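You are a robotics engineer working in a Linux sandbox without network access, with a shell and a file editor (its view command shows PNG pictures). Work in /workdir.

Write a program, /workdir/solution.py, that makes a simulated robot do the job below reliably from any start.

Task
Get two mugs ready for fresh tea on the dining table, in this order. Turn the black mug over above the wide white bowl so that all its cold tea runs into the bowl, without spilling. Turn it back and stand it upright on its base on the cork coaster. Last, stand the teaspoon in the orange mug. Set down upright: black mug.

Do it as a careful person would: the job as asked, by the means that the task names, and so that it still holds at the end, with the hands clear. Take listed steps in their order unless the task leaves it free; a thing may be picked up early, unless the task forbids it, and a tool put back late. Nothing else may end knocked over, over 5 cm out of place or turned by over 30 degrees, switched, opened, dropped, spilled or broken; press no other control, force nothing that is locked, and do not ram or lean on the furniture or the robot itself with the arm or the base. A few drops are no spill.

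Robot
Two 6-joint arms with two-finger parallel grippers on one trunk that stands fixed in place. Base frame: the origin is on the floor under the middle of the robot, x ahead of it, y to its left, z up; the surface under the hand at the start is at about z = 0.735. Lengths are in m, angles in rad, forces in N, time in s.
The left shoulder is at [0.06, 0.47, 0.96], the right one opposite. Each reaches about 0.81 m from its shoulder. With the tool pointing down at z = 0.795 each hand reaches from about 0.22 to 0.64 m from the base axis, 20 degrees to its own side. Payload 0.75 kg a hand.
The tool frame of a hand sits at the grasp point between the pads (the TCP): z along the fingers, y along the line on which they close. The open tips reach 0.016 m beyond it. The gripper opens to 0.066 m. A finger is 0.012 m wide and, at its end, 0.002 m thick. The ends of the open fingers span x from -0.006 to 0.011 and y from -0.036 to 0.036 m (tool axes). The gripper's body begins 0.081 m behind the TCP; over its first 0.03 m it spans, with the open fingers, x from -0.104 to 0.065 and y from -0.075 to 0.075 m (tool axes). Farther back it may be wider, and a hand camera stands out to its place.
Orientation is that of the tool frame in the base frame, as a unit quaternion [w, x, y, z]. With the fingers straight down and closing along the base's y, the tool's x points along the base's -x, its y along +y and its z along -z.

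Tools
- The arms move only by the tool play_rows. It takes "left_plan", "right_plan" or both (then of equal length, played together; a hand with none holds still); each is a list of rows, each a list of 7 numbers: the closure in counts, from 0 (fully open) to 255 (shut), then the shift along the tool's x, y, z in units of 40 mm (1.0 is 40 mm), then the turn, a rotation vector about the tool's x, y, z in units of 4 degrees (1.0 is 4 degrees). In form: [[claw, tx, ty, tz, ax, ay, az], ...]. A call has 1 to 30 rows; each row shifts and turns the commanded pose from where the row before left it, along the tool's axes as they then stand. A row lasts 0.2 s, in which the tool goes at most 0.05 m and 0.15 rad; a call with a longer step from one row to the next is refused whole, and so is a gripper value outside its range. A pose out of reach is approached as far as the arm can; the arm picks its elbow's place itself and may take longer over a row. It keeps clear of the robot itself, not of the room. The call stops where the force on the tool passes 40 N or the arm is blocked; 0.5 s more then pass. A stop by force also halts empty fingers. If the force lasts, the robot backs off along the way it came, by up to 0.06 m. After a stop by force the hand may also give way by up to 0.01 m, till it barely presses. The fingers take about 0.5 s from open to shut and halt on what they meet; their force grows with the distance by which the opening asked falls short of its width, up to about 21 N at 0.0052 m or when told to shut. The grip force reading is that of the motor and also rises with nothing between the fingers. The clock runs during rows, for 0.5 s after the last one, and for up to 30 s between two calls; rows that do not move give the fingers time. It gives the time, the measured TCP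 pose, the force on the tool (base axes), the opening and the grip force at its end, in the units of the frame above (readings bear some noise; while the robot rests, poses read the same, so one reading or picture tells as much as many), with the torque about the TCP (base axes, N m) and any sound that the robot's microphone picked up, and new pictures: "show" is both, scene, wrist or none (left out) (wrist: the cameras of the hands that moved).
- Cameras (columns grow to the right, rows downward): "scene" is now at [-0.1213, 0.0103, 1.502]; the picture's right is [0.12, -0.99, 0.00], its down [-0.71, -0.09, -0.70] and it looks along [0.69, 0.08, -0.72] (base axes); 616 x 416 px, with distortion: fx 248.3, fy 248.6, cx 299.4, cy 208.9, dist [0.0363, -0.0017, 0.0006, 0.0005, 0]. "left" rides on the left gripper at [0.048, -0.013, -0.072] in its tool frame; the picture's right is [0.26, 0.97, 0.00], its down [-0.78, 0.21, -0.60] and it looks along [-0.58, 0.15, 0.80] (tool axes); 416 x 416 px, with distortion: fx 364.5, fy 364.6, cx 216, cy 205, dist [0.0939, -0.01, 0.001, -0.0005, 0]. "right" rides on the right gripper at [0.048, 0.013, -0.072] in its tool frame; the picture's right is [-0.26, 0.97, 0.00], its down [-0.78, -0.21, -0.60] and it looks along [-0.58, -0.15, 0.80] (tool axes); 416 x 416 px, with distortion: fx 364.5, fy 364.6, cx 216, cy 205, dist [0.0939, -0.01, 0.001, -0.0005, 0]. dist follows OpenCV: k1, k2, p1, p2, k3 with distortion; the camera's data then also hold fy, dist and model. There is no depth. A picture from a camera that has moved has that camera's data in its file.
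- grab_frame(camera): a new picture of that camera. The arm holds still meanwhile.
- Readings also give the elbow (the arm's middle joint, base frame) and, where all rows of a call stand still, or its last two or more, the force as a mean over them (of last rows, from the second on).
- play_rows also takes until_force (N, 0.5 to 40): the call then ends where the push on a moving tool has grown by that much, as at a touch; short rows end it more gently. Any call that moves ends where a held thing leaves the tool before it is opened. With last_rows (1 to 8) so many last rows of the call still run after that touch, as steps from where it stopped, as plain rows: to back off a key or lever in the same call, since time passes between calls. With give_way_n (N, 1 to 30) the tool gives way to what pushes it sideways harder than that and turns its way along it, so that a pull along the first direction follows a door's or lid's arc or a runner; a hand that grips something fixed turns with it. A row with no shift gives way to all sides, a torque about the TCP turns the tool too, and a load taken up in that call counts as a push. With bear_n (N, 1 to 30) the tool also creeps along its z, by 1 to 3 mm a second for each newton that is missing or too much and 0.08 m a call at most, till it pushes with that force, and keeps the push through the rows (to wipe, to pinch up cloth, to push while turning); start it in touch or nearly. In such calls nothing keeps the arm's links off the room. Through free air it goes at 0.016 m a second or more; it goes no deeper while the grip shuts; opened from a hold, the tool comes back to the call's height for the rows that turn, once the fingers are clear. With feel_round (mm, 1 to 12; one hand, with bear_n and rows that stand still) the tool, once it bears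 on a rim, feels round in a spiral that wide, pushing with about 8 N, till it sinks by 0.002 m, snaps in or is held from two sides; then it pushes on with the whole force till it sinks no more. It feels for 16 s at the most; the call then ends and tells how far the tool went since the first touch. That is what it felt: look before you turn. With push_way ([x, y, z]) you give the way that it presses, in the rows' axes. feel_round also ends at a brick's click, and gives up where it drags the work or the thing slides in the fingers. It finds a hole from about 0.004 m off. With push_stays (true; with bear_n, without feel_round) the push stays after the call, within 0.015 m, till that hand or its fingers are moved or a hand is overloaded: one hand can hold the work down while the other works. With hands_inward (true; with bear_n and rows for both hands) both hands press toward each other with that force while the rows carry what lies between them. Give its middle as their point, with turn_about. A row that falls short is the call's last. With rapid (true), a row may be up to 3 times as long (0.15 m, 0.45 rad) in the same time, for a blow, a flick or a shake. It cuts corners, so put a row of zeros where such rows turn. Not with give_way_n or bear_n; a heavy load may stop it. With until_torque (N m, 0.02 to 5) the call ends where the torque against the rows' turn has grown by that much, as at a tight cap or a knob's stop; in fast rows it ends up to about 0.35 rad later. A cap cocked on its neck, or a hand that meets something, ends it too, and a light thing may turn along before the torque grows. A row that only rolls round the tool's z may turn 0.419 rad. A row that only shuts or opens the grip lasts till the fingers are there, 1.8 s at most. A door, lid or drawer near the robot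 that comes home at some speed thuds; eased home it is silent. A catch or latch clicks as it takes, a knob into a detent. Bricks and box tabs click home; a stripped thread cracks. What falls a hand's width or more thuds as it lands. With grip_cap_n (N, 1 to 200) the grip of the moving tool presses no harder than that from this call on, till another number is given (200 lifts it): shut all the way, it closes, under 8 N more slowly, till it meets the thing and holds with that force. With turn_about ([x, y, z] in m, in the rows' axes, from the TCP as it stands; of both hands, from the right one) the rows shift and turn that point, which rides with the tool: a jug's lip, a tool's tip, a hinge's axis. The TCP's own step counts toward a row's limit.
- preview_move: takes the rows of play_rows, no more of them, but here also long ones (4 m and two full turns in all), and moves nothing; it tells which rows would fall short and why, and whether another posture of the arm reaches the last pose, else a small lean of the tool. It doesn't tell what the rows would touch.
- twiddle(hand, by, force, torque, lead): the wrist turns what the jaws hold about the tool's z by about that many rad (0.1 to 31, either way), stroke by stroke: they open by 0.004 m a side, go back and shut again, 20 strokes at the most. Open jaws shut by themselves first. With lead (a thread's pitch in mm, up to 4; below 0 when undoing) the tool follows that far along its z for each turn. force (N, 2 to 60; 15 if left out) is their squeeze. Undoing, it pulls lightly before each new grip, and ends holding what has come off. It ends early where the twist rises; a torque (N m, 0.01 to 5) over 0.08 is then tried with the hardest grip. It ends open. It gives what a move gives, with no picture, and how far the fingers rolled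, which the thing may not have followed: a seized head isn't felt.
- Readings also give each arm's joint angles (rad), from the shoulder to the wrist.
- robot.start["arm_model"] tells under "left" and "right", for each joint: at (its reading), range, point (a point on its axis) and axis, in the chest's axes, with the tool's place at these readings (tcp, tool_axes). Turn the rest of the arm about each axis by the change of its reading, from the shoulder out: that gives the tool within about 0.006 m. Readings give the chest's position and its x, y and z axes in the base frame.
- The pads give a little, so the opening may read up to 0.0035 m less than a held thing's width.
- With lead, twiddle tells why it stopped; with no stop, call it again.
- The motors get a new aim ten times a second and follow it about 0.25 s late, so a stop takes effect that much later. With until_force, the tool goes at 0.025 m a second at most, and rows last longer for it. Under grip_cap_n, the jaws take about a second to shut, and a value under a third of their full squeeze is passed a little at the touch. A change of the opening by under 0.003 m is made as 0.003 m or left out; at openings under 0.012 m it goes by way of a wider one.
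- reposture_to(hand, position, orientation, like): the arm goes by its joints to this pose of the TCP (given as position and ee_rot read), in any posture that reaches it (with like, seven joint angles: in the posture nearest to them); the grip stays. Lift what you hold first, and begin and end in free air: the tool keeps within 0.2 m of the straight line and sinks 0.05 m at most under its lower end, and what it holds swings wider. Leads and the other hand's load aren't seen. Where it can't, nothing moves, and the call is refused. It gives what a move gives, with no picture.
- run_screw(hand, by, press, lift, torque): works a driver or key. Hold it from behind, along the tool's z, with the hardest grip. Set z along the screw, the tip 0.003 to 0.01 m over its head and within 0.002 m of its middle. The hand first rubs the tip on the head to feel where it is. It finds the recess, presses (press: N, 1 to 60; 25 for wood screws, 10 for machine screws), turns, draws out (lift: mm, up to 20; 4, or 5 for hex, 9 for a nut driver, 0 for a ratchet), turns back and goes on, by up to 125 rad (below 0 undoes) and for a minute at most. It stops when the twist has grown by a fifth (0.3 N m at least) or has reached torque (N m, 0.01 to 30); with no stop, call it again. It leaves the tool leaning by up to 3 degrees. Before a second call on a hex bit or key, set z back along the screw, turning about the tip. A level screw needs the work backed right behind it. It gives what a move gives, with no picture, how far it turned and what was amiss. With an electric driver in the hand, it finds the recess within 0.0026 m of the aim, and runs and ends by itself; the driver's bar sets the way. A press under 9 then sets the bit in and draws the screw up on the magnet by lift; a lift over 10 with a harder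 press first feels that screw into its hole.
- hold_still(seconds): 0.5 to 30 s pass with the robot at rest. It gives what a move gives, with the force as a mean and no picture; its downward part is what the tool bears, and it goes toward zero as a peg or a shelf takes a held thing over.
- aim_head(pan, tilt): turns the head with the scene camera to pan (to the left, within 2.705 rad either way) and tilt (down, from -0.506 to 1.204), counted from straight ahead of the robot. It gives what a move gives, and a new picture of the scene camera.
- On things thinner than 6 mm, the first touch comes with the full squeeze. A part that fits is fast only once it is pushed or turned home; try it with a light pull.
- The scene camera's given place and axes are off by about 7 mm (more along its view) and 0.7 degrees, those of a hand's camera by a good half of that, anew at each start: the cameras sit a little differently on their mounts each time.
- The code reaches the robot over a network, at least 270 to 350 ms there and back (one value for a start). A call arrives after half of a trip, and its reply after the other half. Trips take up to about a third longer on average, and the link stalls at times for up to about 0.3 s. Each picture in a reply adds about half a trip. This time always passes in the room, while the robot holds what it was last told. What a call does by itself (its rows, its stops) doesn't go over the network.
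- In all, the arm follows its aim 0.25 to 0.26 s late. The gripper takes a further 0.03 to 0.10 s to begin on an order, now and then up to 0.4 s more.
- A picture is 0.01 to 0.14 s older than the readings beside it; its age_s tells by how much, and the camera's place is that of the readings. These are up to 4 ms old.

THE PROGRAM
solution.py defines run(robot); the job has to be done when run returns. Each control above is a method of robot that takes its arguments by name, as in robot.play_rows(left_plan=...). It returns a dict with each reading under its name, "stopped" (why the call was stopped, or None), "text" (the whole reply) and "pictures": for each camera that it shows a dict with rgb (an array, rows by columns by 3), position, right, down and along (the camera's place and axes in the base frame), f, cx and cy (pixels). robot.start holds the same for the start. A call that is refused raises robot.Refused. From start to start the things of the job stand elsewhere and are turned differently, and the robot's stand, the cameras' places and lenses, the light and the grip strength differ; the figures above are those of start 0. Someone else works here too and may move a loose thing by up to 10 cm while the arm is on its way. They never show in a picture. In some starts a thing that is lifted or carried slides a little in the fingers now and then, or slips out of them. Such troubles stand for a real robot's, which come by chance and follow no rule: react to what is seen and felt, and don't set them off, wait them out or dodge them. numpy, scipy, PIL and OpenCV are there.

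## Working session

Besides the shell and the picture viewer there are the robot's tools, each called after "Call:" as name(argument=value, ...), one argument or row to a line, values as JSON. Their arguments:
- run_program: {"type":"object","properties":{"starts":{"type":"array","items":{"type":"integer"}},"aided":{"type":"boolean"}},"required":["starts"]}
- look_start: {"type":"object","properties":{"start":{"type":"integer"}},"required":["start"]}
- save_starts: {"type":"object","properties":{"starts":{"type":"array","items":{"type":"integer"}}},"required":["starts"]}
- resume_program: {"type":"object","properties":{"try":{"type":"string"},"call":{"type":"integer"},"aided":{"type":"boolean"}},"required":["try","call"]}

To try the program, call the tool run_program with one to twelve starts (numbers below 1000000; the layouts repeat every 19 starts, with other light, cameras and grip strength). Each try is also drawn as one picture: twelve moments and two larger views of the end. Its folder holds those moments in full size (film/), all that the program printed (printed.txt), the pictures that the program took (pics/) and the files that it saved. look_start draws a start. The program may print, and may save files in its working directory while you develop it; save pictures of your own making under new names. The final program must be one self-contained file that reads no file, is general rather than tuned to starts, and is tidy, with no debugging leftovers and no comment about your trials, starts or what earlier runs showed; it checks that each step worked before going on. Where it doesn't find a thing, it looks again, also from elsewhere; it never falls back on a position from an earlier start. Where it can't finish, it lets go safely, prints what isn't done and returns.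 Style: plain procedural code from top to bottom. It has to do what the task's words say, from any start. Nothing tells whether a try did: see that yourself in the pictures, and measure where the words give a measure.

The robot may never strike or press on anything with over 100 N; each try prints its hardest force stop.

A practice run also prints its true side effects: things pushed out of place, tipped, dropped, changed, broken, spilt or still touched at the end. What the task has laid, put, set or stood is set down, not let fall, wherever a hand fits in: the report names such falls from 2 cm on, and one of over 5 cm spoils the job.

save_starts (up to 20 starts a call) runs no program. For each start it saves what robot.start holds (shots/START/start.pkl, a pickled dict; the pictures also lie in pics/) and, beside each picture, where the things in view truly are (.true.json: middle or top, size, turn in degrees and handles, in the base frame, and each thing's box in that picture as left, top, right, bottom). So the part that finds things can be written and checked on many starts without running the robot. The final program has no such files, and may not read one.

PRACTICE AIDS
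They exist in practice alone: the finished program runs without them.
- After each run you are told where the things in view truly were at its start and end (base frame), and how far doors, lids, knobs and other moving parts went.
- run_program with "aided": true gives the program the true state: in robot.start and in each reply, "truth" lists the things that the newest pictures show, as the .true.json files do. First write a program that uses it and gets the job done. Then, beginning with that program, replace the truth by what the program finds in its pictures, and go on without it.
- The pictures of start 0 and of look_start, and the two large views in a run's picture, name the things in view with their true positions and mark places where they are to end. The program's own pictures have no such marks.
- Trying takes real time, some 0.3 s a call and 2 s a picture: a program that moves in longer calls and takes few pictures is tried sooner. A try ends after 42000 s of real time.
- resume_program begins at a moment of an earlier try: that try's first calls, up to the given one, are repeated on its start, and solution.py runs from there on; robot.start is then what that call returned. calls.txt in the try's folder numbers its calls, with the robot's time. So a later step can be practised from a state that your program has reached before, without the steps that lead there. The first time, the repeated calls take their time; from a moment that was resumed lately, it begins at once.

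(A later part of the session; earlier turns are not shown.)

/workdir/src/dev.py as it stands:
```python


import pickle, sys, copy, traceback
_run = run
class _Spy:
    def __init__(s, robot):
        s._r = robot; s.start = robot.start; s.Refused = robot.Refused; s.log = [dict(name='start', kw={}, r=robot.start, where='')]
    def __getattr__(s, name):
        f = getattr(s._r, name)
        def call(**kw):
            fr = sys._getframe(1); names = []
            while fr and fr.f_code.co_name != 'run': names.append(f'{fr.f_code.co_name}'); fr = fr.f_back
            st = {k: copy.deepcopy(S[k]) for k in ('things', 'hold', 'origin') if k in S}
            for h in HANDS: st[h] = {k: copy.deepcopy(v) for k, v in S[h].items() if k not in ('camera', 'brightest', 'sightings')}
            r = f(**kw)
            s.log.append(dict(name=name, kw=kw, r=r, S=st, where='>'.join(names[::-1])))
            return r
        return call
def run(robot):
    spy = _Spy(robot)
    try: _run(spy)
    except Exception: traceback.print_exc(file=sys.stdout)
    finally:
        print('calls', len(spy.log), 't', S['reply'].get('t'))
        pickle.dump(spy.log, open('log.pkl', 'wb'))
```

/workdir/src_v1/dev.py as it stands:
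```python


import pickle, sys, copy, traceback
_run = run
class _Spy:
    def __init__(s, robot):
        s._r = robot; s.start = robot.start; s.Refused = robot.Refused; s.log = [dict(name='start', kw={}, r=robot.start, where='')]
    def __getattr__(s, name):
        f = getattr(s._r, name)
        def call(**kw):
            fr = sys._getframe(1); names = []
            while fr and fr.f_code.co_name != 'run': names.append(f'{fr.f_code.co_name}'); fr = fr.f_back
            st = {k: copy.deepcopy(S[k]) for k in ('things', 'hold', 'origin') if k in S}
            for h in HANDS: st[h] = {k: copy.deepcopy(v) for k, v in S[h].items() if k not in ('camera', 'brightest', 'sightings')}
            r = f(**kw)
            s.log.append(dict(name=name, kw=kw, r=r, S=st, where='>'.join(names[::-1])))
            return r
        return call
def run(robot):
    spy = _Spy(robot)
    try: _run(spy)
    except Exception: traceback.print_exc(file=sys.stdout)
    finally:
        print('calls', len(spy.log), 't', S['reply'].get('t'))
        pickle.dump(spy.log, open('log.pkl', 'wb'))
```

```bash
cd /workdir; ls; cat mk.sh; wc -l src/*.py; cat src/a.py
```

```text
d1.py
d2.py
e1.py
e2.py
e3.py
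e4.py
e5.py
hold.py
lib0.py
lib1.py
mk.sh
mkviews.py
mont.py
pics
plot.py
runs
shots
show.py
solution.py
src
src_v1
start0
sum32.py
t1.py
t10.py
t11.py
t12.py
t13.py
t14.py
t15.py
t16.py
t17.py
t18.py
t19.py
t2.py
t20.py
t21.py
t22.py
t23.py
t24.py
t25.py
t26.py
t27.py
t28.py
t29.py
t3.py
t30.py
t31.py
t32.py
t33.py
t34.py
t4.py
t5.py
t6.py
t7.py
t8.py
t9.py
v
views
vis0.py
vw.py
mkdev() { cat src/{a,b,c,d,e}.py src/dev.py > solution.py; }
mkfinal() { cat src/{a,b,c,d,e}.py > solution.py; }
  336 src/a.py
  156 src/b.py
  156 src/c.py
  232 src/d.py
   25 src/dev.py
  114 src/e.py
 1019 total
"""Empty the black mug into the bowl, stand it on the coaster, stand the teaspoon in the orange mug.

The squares of the tablecloth serve as a calibration target: every picture is aligned to them, and
the hand cameras' true places give the offsets of the arms' joint readings. The left hand pinches
the black mug by its rim; the right hand takes the teaspoon by the end of its handle.
"""
import cv2
import numpy as np
from scipy import ndimage
from scipy.optimize import least_squares
from scipy.spatial.transform import Rotation

rad = np.radians

# The things of the job (m): radius and height of the round ones, and the outline of the teaspoon.
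TABLE = 0.735
SQUARE = 0.06
SIZE = {"black mug": (0.039, 0.092), "orange mug": (0.043, 0.105), "bowl": (0.088, 0.076), "coaster": (0.047, 0.006)}
SPOON_HALF = 0.069
WORK_AREA = (0.22, 0.78, -0.54, 0.54)

# The arms: shoulder, sense of the rolling joints, links, joint ranges and the play that friction leaves.
HANDS = ("left", "right")
SHOULDER = {"left": np.array([0.06, 0.47, 0.96]), "right": np.array([0.06, -0.47, 0.96])}
SENSE = {"left": -1, "right": 1}
UPPER_ARM, FOREARM, HAND, CRANK = 0.3059, 0.3, 0.1997, 0.1974
LOWEST = np.array([-3.054, -1.815, 0.035, -3.054, -1.8326, -3.054])
HIGHEST = np.array([3.054, 1.2217, 3.1067, 3.054, 2.199, 3.054])
PLAY = rad([0.15, 1.0, 0.5, 0.45, 0.45, 0.45])
FINGERTIP = np.array([0.0025, 0.0, 0.016])
UP = np.array([0.0, 0.0, 1.0])

# What the program knows so far; run() fills it.
S = {}


# ---------------------------------------------------------------- geometry of the arms

def rot_y(angle):
    c, s = np.cos(angle), np.sin(angle)
    return np.array([[c, 0, s], [0, 1, 0], [-s, 0, c]])


def rot_z(angle):
    c, s = np.cos(angle), np.sin(angle)
    return np.array([[c, -s, 0], [s, c, 0], [0, 0, 1]])


def to_vector(R):
    return Rotation.from_matrix(R).as_rotvec()


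def to_matrix(vector):
    return Rotation.from_rotvec(vector).as_matrix()


def wrap(angle):
    return (angle + np.pi) % (2 * np.pi) - np.pi


def heading(angle):
    return np.array([np.cos(angle), np.sin(angle), 0.0])


def tool_axes(azimuth, pitch, roll=0.0):
    """The tool points along azimuth and pitch below level; with a roll of pi its camera is on top."""
    return rot_z(azimuth) @ rot_y(np.pi / 2 + pitch) @ rot_z(roll)


def arm_points(hand, q):
    """Elbow, wrist and tool axes at the joint angles q."""
    s = SENSE[hand]
    turn = rot_z(s * q[0])
    elbow = SHOULDER[hand] + turn @ rot_y(q[1] + CRANK)[:, 2] * UPPER_ARM
    fore = turn @ rot_y(q[1] + q[2])
    return elbow, elbow + fore[:, 2] * FOREARM, fore @ rot_z(s * q[3]) @ rot_y(q[4]) @ rot_z(s * q[5])


def forward(hand, q):
    _, wrist, R = arm_points(hand, q)
    return wrist + R[:, 2] * HAND, R


def inverse(hand, p, R):
    """Joint angles for a pose, with the wrist bent forward. Beyond reach, the arm is stretched toward it."""
    s = SENSE[hand]
    w = p - R[:, 2] * HAND - SHOULDER[hand]
    azimuth, slope = np.arctan2(w[1], w[0]), np.arctan2(np.hypot(w[0], w[1]), w[2])
    d = np.clip(np.linalg.norm(w), 0.05, UPPER_ARM + FOREARM - 0.004)
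    upper = slope - np.arccos((UPPER_ARM ** 2 + d * d - FOREARM ** 2) / (2 * UPPER_ARM * d))
    fore = slope + np.arccos((FOREARM ** 2 + d * d - UPPER_ARM ** 2) / (2 * FOREARM * d))
    M = (rot_z(azimuth) @ rot_y(fore)).T @ R
    return np.array([s * azimuth, upper - CRANK, fore - upper + CRANK, s * np.arctan2(M[1, 2], M[0, 2]),
                     np.arccos(np.clip(M[2, 2], -1, 1)), s * np.arctan2(M[2, 1], -M[2, 0])])


def hand_balls(opening):
    """Spheres (x, y, z, radius in the tool frame) that cover the fingers (the first eight) and the gripper."""
    fingers = [[0.0025, s * (opening / 2 + y), z, r] for y, z, r in
               ((0.001, 0.011, 0.007), (0.006, -0.004, 0.011), (0.013, -0.026, 0.017), (0.02, -0.055, 0.023)) for s in (-1, 1)]
    rail = [[0, y, -0.098, 0.026] for y in (-0.05, -0.017, 0.017, 0.05)]
    cameras = [[0.045, 0, -0.088, 0.028], [-0.055, 0, -0.105, 0.022], [-0.088, 0, -0.105, 0.028]]
    return np.array(fingers + rail + cameras + [[0, 0, z, 0.04] for z in (-0.135, -0.17, -0.2)])


def placed(balls, p, R):
    return np.c_[p + balls[:, :3] @ R.T, balls[:, 3]]


def joints(hand):
    """The joint angles as they truly are: the readings with their offsets."""
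    return np.delete(np.array(S["reply"][hand + "_joint angles"]), 2) + S[hand]["offset"]


def pose(hand):
    p, R = forward(hand, joints(hand))
    return p + S[hand]["shift"], R


def joints_for(hand, p, R):
    return inverse(hand, p - S[hand]["shift"], R)


def read_pose(hand):
    w, x, y, z = S["reply"][hand + "_ee_rot"]
    return np.array(S["reply"][hand + "_position"]), Rotation.from_quat([x, y, z, w]).as_matrix()


def opening(hand):
    return S["reply"][hand + "_grip_width"]


# ---------------------------------------------------------------- cameras and their calibration

def camera_of(picture):
    return dict(picture, position=np.array(picture["position"]),
                axes=np.stack([picture["right"], picture["down"], picture["along"]], 1))


def project(cam, points):
    """Pixel (column, row) of points in space."""
    c = (points - cam["position"]) @ cam["axes"]
    depth = np.maximum(c[..., 2], 1e-3)
    x, y = c[..., 0] / depth, c[..., 1] / depth
    k1, k2, p1, p2, _ = cam["dist"]
    r2 = np.minimum(x * x + y * y, 4)
    gain = 1 + k1 * r2 + k2 * r2 * r2
    return np.stack([cam["cx"] - 0.5 + cam["f"] * (x * gain + 2 * p1 * x * y + p2 * (r2 + 2 * x * x)),
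                     cam["cy"] - 0.5 + cam["fy"] * (y * gain + p1 * (r2 + 2 * y * y) + 2 * p2 * x * y)], -1)


def sample(cam, image, points):
    """The values of an image at a 2-D array of points in space; zero outside the picture."""
    uv = np.clip(project(cam, points), -9, 2000).astype(np.float32)
    return cv2.remap(image, uv[..., 0], uv[..., 1], cv2.INTER_LINEAR)


def plane(area, z, step):
    x, y = np.meshgrid(np.arange(area[0], area[1], step), np.arange(area[2], area[3], step), indexing="ij")
    return np.stack([x, y, np.full_like(x, z)], -1)


def cloth_corners(cam):
    """Rays to the corners of the cloth's squares, and which of the two diagonals is white at each."""
    step, area = 0.002, (0.05, 1.05, -0.7, 0.7)
    points = plane(area, TABLE, step)
    rgb = sample(cam, cam["rgb"].astype(np.float32), points)
    rays = points - cam["position"]
    usable = (rgb[..., 0] > 45) & (-rays[..., 2] > 0.33 * np.linalg.norm(rays, axis=-1))
    pale = cv2.blur((rgb[..., 1] + rgb[..., 2] + 10) / (2 * rgb[..., 0] + 10), (5, 5))
    a, b, c, d = [np.roll(pale, shift, (0, 1)) for shift in ((4, 4), (-4, -4), (4, -4), (-4, 4))]
    first, second = np.minimum(a, b) - np.maximum(c, d), np.minimum(c, d) - np.maximum(a, b)
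    score = np.maximum(first, second) - 0.5 * np.maximum(abs(a - b), abs(c - d))
    score = cv2.GaussianBlur(score * cv2.erode(usable.astype(np.uint8), np.ones((13, 13))), (0, 0), 1)
    i, j = np.nonzero((score > 0.1) & (score == cv2.dilate(score, np.ones((15, 15)))))
    if len(i) == 0:
        return np.zeros((0, 3)), np.zeros(0)
    rough = np.stack([j, i], 1).astype(np.float32)
    fine = cv2.cornerSubPix(cv2.GaussianBlur(rgb[..., 1], (0, 0), 0.8), rough[:, None].copy(), (5, 5), (-1, -1), (3, 30, 0.01))[:, 0]
    keep = np.linalg.norm(fine - rough, axis=1) < 2.5
    rays = np.c_[area[0] + fine[:, 1] * step, area[2] + fine[:, 0] * step, np.full(len(i), TABLE)] - cam["position"]
    return (rays / np.linalg.norm(rays, axis=1, keepdims=True))[keep], np.where(first[i, j] > second[i, j], 1, -1)[keep]


def align_to_cloth(cam, span):
    """The camera, turned (by up to span degrees) and shifted so that it sees the squares where they are, or None."""
    rays, signs = cloth_corners(cam)
    if len(rays) < 6:
        return None
    steps = rad(np.arange(-span, span + 0.1))
    turns = np.stack(np.meshgrid(steps, steps, steps), -1).reshape(-1, 3)
    turned = np.einsum("nij,kj->nki", to_matrix(turns), rays)
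    slopes = turned[..., :2] / -turned[..., 2:]
    diagonals = np.stack([slopes[..., 0] + slopes[..., 1], slopes[..., 0] - slopes[..., 1]])
    lifts = np.linspace(-0.016, 0.016, 5)
    waves = np.array([(signs * np.exp(1j * np.pi * diagonals * (cam["position"][2] + lift - TABLE) / SQUARE)).sum(-1) for lift in lifts])
    i, k = np.unravel_index(abs(waves).sum(1).argmax(), (len(lifts), len(turns)))
    u, v = np.angle(waves[i, :, k]) * SQUARE / np.pi
    corner = cam["position"][:2] + np.array([u + v, u - v]) / 2
    origin = S.setdefault("origin", corner)
    e = origin - corner
    u, v = wrap(np.array([e[0] + e[1], e[0] - e[1]]) * np.pi / SQUARE) * SQUARE / np.pi
    x = np.r_[turns[k], (u + v) / 2, (u - v) / 2, lifts[i]]
    for tolerance in (0.012, 0.006, 0.004):
        d, c = rays @ to_matrix(x[:3]).T, cam["position"] + x[3:]
        hits = c[:2] + d[:, :2] * (TABLE - c[2]) / d[:, 2:] - origin
        cells = np.round(hits / SQUARE)
        good = (np.linalg.norm(hits - cells * SQUARE, axis=1) < tolerance) & ((cells.sum(1) % 2 == 0) == (signs > 0))
        if good.sum() < max(6, 0.6 * len(rays)):
            return None
        corners = np.c_[origin + cells[good] * SQUARE, np.full(good.sum(), TABLE)]

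        def misfit(x):
            d = corners - cam["position"] - x[3:]
            d /= np.linalg.norm(d, axis=1, keepdims=True)
            return np.r_[(d - rays[good] @ to_matrix(x[:3]).T).ravel() * cam["f"], x[3:] / 0.05]

        x = least_squares(misfit, x, loss="soft_l1", f_scale=0.3).x
    return dict(cam, position=cam["position"] + x[3:], axes=to_matrix(x[:3]) @ cam["axes"], corners=good.sum())


def fit_mount(hand):
    """Find where the hand's camera sits, from the outline of the open fingers in its pictures."""
    arm = S[hand]
    points, normals = [], []
    for s in (-1, 1):
        for back in np.linspace(0.003, 0.03, 8):
            points += [[-0.0031 - 0.182 * back, s * 0.0336, 0.016 - back],
                       [0.0084 + 0.145 * back, s * (0.032 + 0.667 * back), 0.016 - back]]
            normals += [[-1, 0, 0.182], [0, s, 0.667]]
        points += [[x, s * 0.0328, 0.016] for x in np.linspace(-0.001, 0.0064, 4)]
        normals += [[0, 0, 1]] * 4
    points, normals = np.array(points), np.array(normals)
    image = cv2.GaussianBlur(np.log(arm["brightest"] + 25), (0, 0), 1)
    best = np.zeros(3)
    for step, count, gap in ((0.002, 9, 0.002), (0.0007, 3, 0.0008), (0.0002, 4, 0.0005)):
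        steps = np.arange(-count, count + 1) * step
        shifts = best + np.stack(np.meshgrid(steps, steps, steps), -1).reshape(-1, 3)
        outside, inside = [sample(arm["camera"], image, points + s * gap * normals - shifts[:, None]) for s in (1, -1)]
        best = shifts[np.clip((outside - inside) * (inside > 3), -0.3, 0.8).mean(1).argmax()]
    arm["mount"] = arm["camera"]["position"] + best


def fit_arm(hand):
    """Find the joints' offsets and the shift of the base that explain where the hand's camera was seen to be."""
    arm = S[hand]
    spread = np.r_[rad([1, 0.4, 0.4, 4, 3, 4]), 0.012, 0.012, 0.003, rad([0.4, 0.4, 0.4])]

    def misfit(x):
        errors = [x / spread]
        for q, cam in arm["sightings"]:
            p, R = forward(hand, q + x[:6])
            seen = cam["axes"] @ arm["camera"]["axes"].T
            weight = min(1, np.sqrt(cam["corners"] / 20))
            errors.append(weight * (p + x[6:9] + seen @ arm["mount"] - cam["position"]) / 0.001)
            errors.append(weight * (to_vector(R.T @ seen) - x[9:]) / rad(0.25))
        return np.concatenate(errors)

    x = least_squares(misfit, np.r_[arm["offset"], arm["shift"], 0, 0, 0], x_scale=spread, loss="soft_l1", f_scale=2).x
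    arm["offset"], arm["shift"] = x[:6], x[6:9]


def make_view(cam, balls):
    """A picture's colours in terms that hold in any light, with the parts that the robot hides left out."""
    hidden = np.zeros(cam["rgb"].shape[:2], np.uint8)
    for ball in balls:
        depth = (ball[:3] - cam["position"]) @ cam["axes"][:, 2]
        column, row = project(cam, ball[:3])
        if depth > 0.02 and max(abs(column), abs(row)) < 2000:
            cv2.circle(hidden, (round(column), round(row)), round(cam["f"] * ball[3] / depth), 1, -1)
    rgb = cam["rgb"].astype(np.float32)
    points = plane(WORK_AREA, TABLE, 0.01)
    colours = sample(cam, rgb * (1 - hidden[..., None]), points)[whiteness(points) > 0.99]
    colours = colours[colours[:, 1] > 0.5 * np.percentile(colours[:, 1], 99.5)]
    rgb = rgb / (np.median(colours, 0) if len(colours) > 10 else np.percentile(rgb, 85, (0, 1)) + 1)
    r, g, b = rgb.transpose(2, 0, 1)
    features = np.dstack([np.log(np.clip(r, 0.2, 1.5)), (r - g) / (r + 0.1), (g - b) / (r + 0.1), np.ones_like(r)])
    return dict(cam, features=(features * (1 - hidden[..., None])).astype(np.float32))


def whiteness(points):
    """How white the bare cloth is at points of the table: 1 on a white square, 0 on a red one."""
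    wave = np.clip(np.sin(np.pi * (points[..., :2] - S["origin"]) / SQUARE) * SQUARE / np.pi / 0.003, -1, 1)
    return 0.5 + 0.5 * wave[..., 0] * wave[..., 1]


def picture_of(name):
    """The newest picture of a camera: the one in the last reply, or else a new one."""
    if name not in S["reply"].get("pictures", {}):
        S["reply"] = {**S["reply"], **S["robot"].grab_frame(camera=name)}
    return camera_of(S["reply"]["pictures"][name])


def scene_view():
    cam = picture_of("scene")
    cam = align_to_cloth(cam, 3) or cam
    balls = []
    for hand in HANDS:
        elbow, wrist, _ = arm_points(hand, joints(hand))
        balls += list(placed(np.r_[hand_balls(opening(hand)), S[hand]["load"]], *pose(hand)))
        balls += [np.r_[a + t * (elbow - a), 0.04] for a in (SHOULDER[hand], wrist) for t in np.linspace(0, 1, 8)]
    return make_view(cam, balls)


def wrist_view(hand):
    """The hand camera's view. With open fingers, it also improves the calibration of that arm."""
    arm = S[hand]
    cam = picture_of(hand)
    is_open = opening(hand) > 0.0645
    if is_open:
        arm["brightest"] = np.maximum(arm["brightest"], cam["rgb"][..., 0].astype(np.float32))
        fit_mount(hand)
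    p, R = pose(hand)
    cam = dict(cam, position=p + R @ arm["mount"], axes=R @ arm["camera"]["axes"])
    aligned = align_to_cloth(cam, 3 if len(arm["sightings"]) > 1 else 8) if is_open else None
    if aligned:
        arm["sightings"].append((joints(hand) - arm["offset"], aligned))
        fit_arm(hand)
        cam = aligned
        R = cam["axes"] @ arm["camera"]["axes"].T
        p = cam["position"] - R @ arm["mount"]
    return make_view(cam, placed(hand_balls(opening(hand))[:8], p, R))


def begin(robot):
    S.clear()
    S.update(robot=robot, reply=robot.start, things={})
    align_to_cloth(camera_of(robot.start["pictures"]["scene"]), 3)
    for hand in HANDS:
        p, R = read_pose(hand)
        cam = camera_of(robot.start["pictures"][hand])
        cam.update(position=R.T @ (cam["position"] - p), axes=R.T @ cam["axes"])
        S[hand] = dict(camera=cam, mount=cam["position"], brightest=np.float32(0), sightings=[], offset=np.zeros(6),
                       shift=np.zeros(3), aim=(p, R), claw=0, sag=np.zeros(6), lean=np.zeros(6), load=np.zeros((0, 4)))
```

```bash
cd /workdir; cat src/b.py; cat src/c.py
```

```text
# ---------------------------------------------------------------- finding the things

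LIGHT, RED, YELLOW, SEEN = range(4)
STEP = 0.001
HID = 0.25
CLUTTER_AREA = (0.25, 0.95, -0.75, 0.75)

# How each round thing looks. A line holds a feature, a height above the table, the radii of a level
# ring about the thing's axis, a value of the feature that is wrong there, one that is right, and a weight.
LOOKS = {
    "black mug": [(LIGHT, 0.092, 0.036, 0.039, -0.3, -0.9, 2.0), (LIGHT, 0.092, 0.026, 0.033, -1.0, -0.45, 1.5),
                  (LIGHT, 0.092, 0.042, 0.047, -0.9, -0.4, 0.5), (RED, 0.092, 0.0, 0.033, 0.35, 0.18, 1.0),
                  (YELLOW, 0.092, 0.0, 0.033, 0.01, 0.05, 1.5), (LIGHT, 0.01, 0.0, 0.028, -0.4, -0.8, 2.0)],
    "orange mug": [(YELLOW, 0.105, 0.0, 0.037, 0.1, 0.23, 2.0), (RED, 0.105, 0.0, 0.037, 0.15, 0.3, 1.0),
                   (YELLOW, 0.105, 0.045, 0.054, 0.2, 0.05, 1.5), (LIGHT, 0.105, 0.04, 0.043, -0.3, -0.8, 1.0),
                   (YELLOW, 0.04, 0.0, 0.03, 0.04, 0.16, 1.0), (RED, 0.04, 0.0, 0.03, 0.25, 0.4, 1.0)],
    "bowl": [(RED, 0.076, 0.068, 0.085, 0.2, 0.05, 3.0), (LIGHT, 0.076, 0.068, 0.085, -0.9, -0.4, 1.0),
             (RED, 0.076, 0.0, 0.068, 0.35, 0.2, 2.0), (RED, 0.076, 0.089, 0.1, 0.1, 0.25, 1.0)],
    "coaster": [(YELLOW, 0.006, 0.0, 0.046, 0.06, 0.18, 2.0), (RED, 0.006, 0.0, 0.046, 0.42, 0.3, 1.0),
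                (LIGHT, 0.006, 0.0, 0.046, -0.9, -0.5, 1.0), (YELLOW, 0.006, 0.049, 0.06, 0.17, 0.05, 1.5)],
}
ENOUGH = {"black mug": 0.0, "orange mug": 0.0, "bowl": 0.0, "coaster": 0.0, "teaspoon": 0.0}


def around(centre, reach):
    return centre[0] - reach, centre[0] + reach, centre[1] - reach, centre[1] + reach


def grown(area, margin):
    return area[0] - margin, area[1] + margin, area[2] - margin, area[3] + margin


def features_at(views, points):
    """Light, red, yellow and whether it is seen, for a 2-D array of points, from the first view that shows each."""
    values = np.zeros(points.shape[:2] + (4,), np.float32)
    for view in views:
        values += (1 - values[..., SEEN:]) * sample(view, view["features"], points)
    values[..., :SEEN] /= np.maximum(values[..., SEEN:], 1e-3)
    return values


def mean_under(shape, values, seen):
    """The mean of values under a shape, for each place of the shape. What is hidden counts a little, as one half."""
    shape = (shape / shape.sum()).astype(np.float32)
    weight = np.maximum(seen, HID)
    return cv2.filter2D(seen * values + (weight - seen) * 0.5, -1, shape) / cv2.filter2D(weight, -1, shape)


def round_scores(name, views, area):
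    """For each millimetre of an area, how much it looks like the named round thing standing there, from 0 to 1."""
    margin = round(max(line[3] for line in LOOKS[name]) / STEP)
    radii = np.hypot(*np.mgrid[-margin:margin + 1, -margin:margin + 1]) * STEP
    layers = {z: features_at(views, plane(grown(area, margin * STEP), TABLE + z, STEP)) for z in {line[1] for line in LOOKS[name]}}
    score = 0
    for feature, z, inner, outer, wrong, right, weight in LOOKS[name]:
        fits = np.clip((layers[z][..., feature] - wrong) / (right - wrong), 0.02, 1)
        score = score + weight * np.log(mean_under((radii >= inner) & (radii <= outer), fits, layers[z][..., SEEN]))
    return np.exp(score[margin:-margin, margin:-margin] / sum(line[-1] for line in LOOKS[name]))


def find_round(name, views, area):
    score = round_scores(name, views, area)
    i, j = np.unravel_index(score.argmax(), score.shape)
    return dict(at=np.array([area[0] + i * STEP, area[2] + j * STEP, TABLE]), score=score[i, j])


def covered(view, name, at, points):
    """Which points lie, in a view, within the outline of the named round thing standing at `at`."""
    radius, height = SIZE[name]
    rims = [at + (radius + 0.003) * heading(angle) + UP * z for angle in rad(np.arange(0, 360, 15)) for z in (0, height)]
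    outline = np.zeros(view["rgb"].shape[:2], np.float32)
    cv2.fillConvexPoly(outline, cv2.convexHull(np.clip(project(view, np.array(rims)), -2000, 2000).round().astype(np.int32)), 1)
    return sample(view, outline, points)


def find_handle(views, at):
    """The direction of the black mug's handle: where its loop would cover dark pixels beside the body."""
    loop = np.array([[0.047, 0.077], [0.057, 0.078], [0.067, 0.075], [0.073, 0.066], [0.073, 0.055], [0.07, 0.044], [0.063, 0.033], [0.051, 0.025]])
    angles = rad(np.arange(-180, 180, 4))
    ways = np.array([heading(a) for a in angles])
    points = at + ways[:, None] * loop[:, :1] + UP * loop[:, 1:]
    dark, total = 0.3, 1.0
    for view in views:
        values = features_at([view], points)
        counts = values[..., SEEN] * (1 - covered(view, "black mug", at, points))
        dark = dark + (counts * np.clip((-0.25 - values[..., LIGHT]) / 0.5, 0, 1) * (values[..., RED] < 0.4)).sum(1)
        total = total + counts.sum(1)
    return angles[ndimage.gaussian_filter1d(dark / total, 1, mode="wrap").argmax()]


def spoon_shapes(angle, step):
    """The teaspoon's outline with its bowl toward angle, and the bands to its left and right."""
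    count = round(0.08 / step)
    x, y = np.mgrid[-count:count + 1, -count:count + 1] * step
    along, across = x * np.cos(angle) + y * np.sin(angle), y * np.cos(angle) - x * np.sin(angle)
    handle = np.maximum(abs(across) - np.interp(along, [-0.06, 0.027], [0.0073, 0.0033]), abs(along + 0.02) - 0.049)
    distance = np.minimum(handle, (np.hypot((along - 0.048) / 0.021, across / 0.0145) - 1) * 0.016)
    inside = np.clip(0.5 - distance / step, 0, 1) * np.where(along < 0.027, 1, 0.6)
    band = np.clip(0.5 + (0.004 - abs(distance - 0.005)) / step, 0, 1)
    return [(shape / shape.sum()).astype(np.float32) for shape in (inside, band * (across >= 0), band * (across <= 0))]


def match_spoon(views, area, step, angles):
    """The best place and direction for the teaspoon: steel grey within its outline, and bare cloth on both sides."""
    margin, height = round(0.08 / step), 0.006
    points = plane(grown(area, margin * step), TABLE + height, step)
    steel, foreign, total = 0.002, 0.002, 0.01
    for view in views:
        light, red, yellow, seen = features_at([view], points).transpose(2, 0, 1)
        for name in set(SIZE) & set(S["things"]):
            seen = seen * (1 - covered(view, name, S["things"][name]["at"], points))
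        rays = points - view["position"]
        white = whiteness(points - rays * height / rays[..., 2:]).astype(np.float32)
        shade = cv2.medianBlur(np.clip(128 + 100 * light, 0, 255).astype(np.uint8), 2 * round(0.025 / step) + 1) / np.float32(100) - 1.28
        grey = np.clip(1.3 - (abs(red) + abs(yellow)) / 0.3, 0, 1) * (1 - white + white * np.clip(abs(light - shade) / 0.3 - 0.25, 0, 1))
        steel = steel + seen * grey
        foreign = foreign + seen * np.maximum(grey, np.clip(np.maximum((-light - 0.5) / 0.4, (yellow - 0.08) / 0.1), 0, 1))
        total = total + seen
    steel, foreign = steel / total, foreign / total
    best = dict(score=-1)
    for angle in angles:
        inside, left, right = spoon_shapes(angle, step)
        left, right = cv2.filter2D(foreign, -1, left), cv2.filter2D(foreign, -1, right)
        score = cv2.filter2D(steel, -1, inside) - 0.7 * np.maximum(left, right) - 0.3 * np.minimum(left, right)
        score = score[margin:-margin, margin:-margin]
        i, j = np.unravel_index(score.argmax(), score.shape)
        if score[i, j] > best["score"]:
            best = dict(at=np.array([area[0] + i * step, area[2] + j * step, TABLE]), angle=angle, score=score[i, j])
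    return best


def find_spoon(views, area):
    rough = match_spoon(views, area, 0.002, rad(np.arange(0, 360, 5)))
    return match_spoon(views, around(rough["at"], 0.012), STEP, rough["angle"] + rad(np.arange(-5, 5.1)))


def find(name, views, reach=None):
    """Look for a thing in the views, within reach of its last place or anywhere. Remember and return it, or None."""
    area = around(S["things"][name]["at"], reach) if reach else WORK_AREA
    thing = find_spoon(views, area) if name == "teaspoon" else find_round(name, views, area)
    if thing["score"] < ENOUGH[name]:
        return None
    if name == "black mug":
        thing["angle"] = find_handle(views, thing["at"])
    S["things"][name] = thing
    return thing


def map_clutter(view):
    """For each centimetre of the table, the distance to the nearest large dark thing."""
    values = features_at([view], plane(CLUTTER_AREA, TABLE, 0.01))
    dark = (values[..., LIGHT] < -0.35) & (values[..., SEEN] > 0.5)
    large = ndimage.binary_opening(ndimage.binary_closing(dark), np.hypot(*np.mgrid[-4:5, -4:5]) < 4.6)
    S["clutter"] = ndimage.distance_transform_edt(~large) * 0.01 if large.any() else np.ones(large.shape)


# ---------------------------------------------------------------- moving

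def play(hand, poses, **options):
    """Command a hand through poses, given as its readings would give them."""
    arm = S[hand]
    p, R = arm["aim"]
    rows = []
    for p2, R2 in poses:
        turn = to_vector(R.T @ R2)
        count = int(max(np.linalg.norm(p2 - p) / 0.045, np.linalg.norm(turn) / 0.14)) + 1
        for i in range(count):
            shift = (R @ to_matrix(turn * i / count)).T @ (p2 - p) / count
            rows.append([arm["claw"]] + np.r_[shift / 0.04, turn / count / rad(4)].tolist())
        p, R = p2, R2
    for i in range(0, len(rows), 30):
        S["reply"] = S["robot"].play_rows(**{hand + "_plan": rows[i:i + 30]}, **options)
        if S["reply"]["stopped"]:
            arm.update(aim=read_pose(hand), sag=np.zeros(6))
            raise RuntimeError(f"the {hand} arm was stopped: {S['reply']['stopped']}")
    arm["aim"] = (p, R)


def set_claw(hand, claw):
    S[hand]["claw"] = claw
    play(hand, [S[hand]["aim"]] * 3)


def follow(hand, path, learn=True):
    """Take the joints along a path, commanding ahead of it by their sag and play. The sag is learnt at the end."""
    arm = S[hand]
    before, poses = joints(hand), []
    for q in path:
        arm["lean"] = np.clip(arm["lean"] + (q - before) / 0.005, -1, 1)
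        poses.append(forward(hand, np.clip(q - arm["offset"] + arm["sag"] + PLAY * arm["lean"], LOWEST + 0.02, HIGHEST - 0.02)))
        before = q
    play(hand, poses)
    if learn:
        arm["sag"] = np.clip(arm["sag"] + np.clip(path[-1] - joints(hand), -0.03, 0.03), -0.09, 0.09)


def joint_path(hand, poses):
    """The joint angles for a list of poses, without jumps from the present ones."""
    path = [joints(hand)]
    for p, R in poses:
        path.append(path[-1] + wrap(joints_for(hand, p, R) - path[-1]))
    return path[1:]


def between(start, end, speed):
    """Poses on the straight way from one pose to another, speed (m) or a tenth of a radian apart."""
    (p, R), (p2, R2) = start, end
    turn = to_vector(R.T @ R2)
    count = int(max(np.linalg.norm(p2 - p) / speed, np.linalg.norm(turn) / 0.1)) + 1
    return [(p + (p2 - p) * t, R @ to_matrix(turn * t)) for t in np.arange(1, count + 1) / count]


def go_straight(hand, p, R, speed=0.025, within=0.01):
    """Move in a straight line, and make up for what the soft joints fall short."""
    path = joint_path(hand, between(pose(hand), (p, R), speed))
    follow(hand, path)
    for _ in range(3):
        if np.linalg.norm(pose(hand)[0] - p) < within:
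            break
        follow(hand, path[-1:])


def swing(hand, p, R):
    """Go to a pose by turning all joints evenly; for long ways high above the table."""
    start, end = joints(hand), joints_for(hand, p, R)
    count = int(abs(end - start).max() / 0.12) + 1
    follow(hand, [start + (end - start) * t for t in np.arange(1, count + 1) / count])


def rise(hand, height):
    p, R = pose(hand)
    if p[2] < height - 0.01:
        go_straight(hand, np.r_[p[:2], height], R, 0.02, 0.02)


def lower_to_touch(hand, p, R, beyond):
    """Go down in short steps toward a pose, and at most beyond it, until the hand is held up and its push grows."""
    free = 8.0
    for z in np.arange(pose(hand)[0][2] - 0.0025, p[2] - beyond, -0.0025):
        before = pose(hand)[0][2]
        follow(hand, joint_path(hand, [(np.r_[p[:2], z], R)]), learn=False)
        push = S["reply"][hand + "_ft_force"][2]
        if before - pose(hand)[0][2] > 0.0015:
            free = min(push, 9.0)
        elif push > free + 3.5:
            return True
    return False


def park(hand):
    """Take the open hand up and out of the scene camera's view."""
    rise(hand, 1.0)
    S[hand]["claw"] = 0
    swing(hand, SHOULDER[hand] + [0.21, 0.0, 0.19], tool_axes(0, np.pi / 2))


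def watch(hand, at):
    """Point the free hand's camera at a place, from that hand's own side."""
    azimuth = bearing(hand, at)
    R = tool_axes(azimuth, rad(72))
    rise(hand, 1.0)
    swing(hand, within_reach(hand, at - 0.38 * heading(azimuth) + UP * 0.28, R), R)


# ---------------------------------------------------------------- choosing poses

def clearance(balls, ignore):
    """How far each sphere is from the round things on the table and from the robot's own platform."""
    x, y, z, r = np.moveaxis(balls, -1, 0)
    gap = np.maximum(x - 0.18, z - 0.84)
    for name in ("black mug", "orange mug", "bowl"):
        if name not in ignore:
            at, (radius, height) = S["things"][name]["at"], SIZE[name]
            aside = np.hypot(x - at[0], y - at[1]) - radius - (0.04 if "mug" in name else 0)
            above = z - TABLE - height
            gap = np.minimum(gap, np.where((aside > 0) & (above > 0), np.hypot(aside, above), np.maximum(aside, above)))
    return gap - r


def crowding(hand, p, R, ignore, width=0.035):
    """A cost for the hand coming near anything. The clutter's height isn't known, so it is taken to widen upward."""
    balls = placed(hand_balls(width), p, R)
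    cells = (balls[:, :2] - CLUTTER_AREA[::2]).T / 0.01
    clutter = ndimage.map_coordinates(S["clutter"], cells, order=1, mode="nearest") - balls[:, 3] - 0.3 * (balls[:, 2] - TABLE)
    gap = min(clearance(balls, ignore).min(), (balls[8:, 2] - balls[8:, 3]).min() - TABLE)
    return (max(0, 0.025 - gap) / 0.008) ** 2 + (max(0, 0.04 - clutter.min()) / 0.035) ** 2


def reach_of(hand, p, R):
    return np.linalg.norm(p - R[:, 2] * HAND - S[hand]["shift"] - SHOULDER[hand])


def strain(hand, p, R):
    """A cost for a stretched arm, a straight wrist and joints near their ends."""
    q = joints_for(hand, p, R) - S[hand]["offset"]
    room = np.minimum(q - LOWEST, HIGHEST - q).min()
    return ((max(0, reach_of(hand, p, R) - 0.56) / 0.012) ** 2 + (max(0, rad(25) - q[4]) / rad(4)) ** 2
            + (max(0, rad(12) - room) / rad(2)) ** 2)


def bearing(hand, at):
    return np.arctan2(at[1] - SHOULDER[hand][1], at[0] - SHOULDER[hand][0])


def within_reach(hand, p, R):
    """The position p, drawn toward the shoulder as far as the arm needs."""
    wrist = p - R[:, 2] * HAND - S[hand]["shift"] - SHOULDER[hand]
    level = np.hypot(wrist[0], wrist[1])
    excess = max(0, level - np.sqrt(max(0.57 ** 2 - wrist[2] ** 2, 0.01)))
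    return p - np.r_[wrist[:2], 0] / level * excess
```

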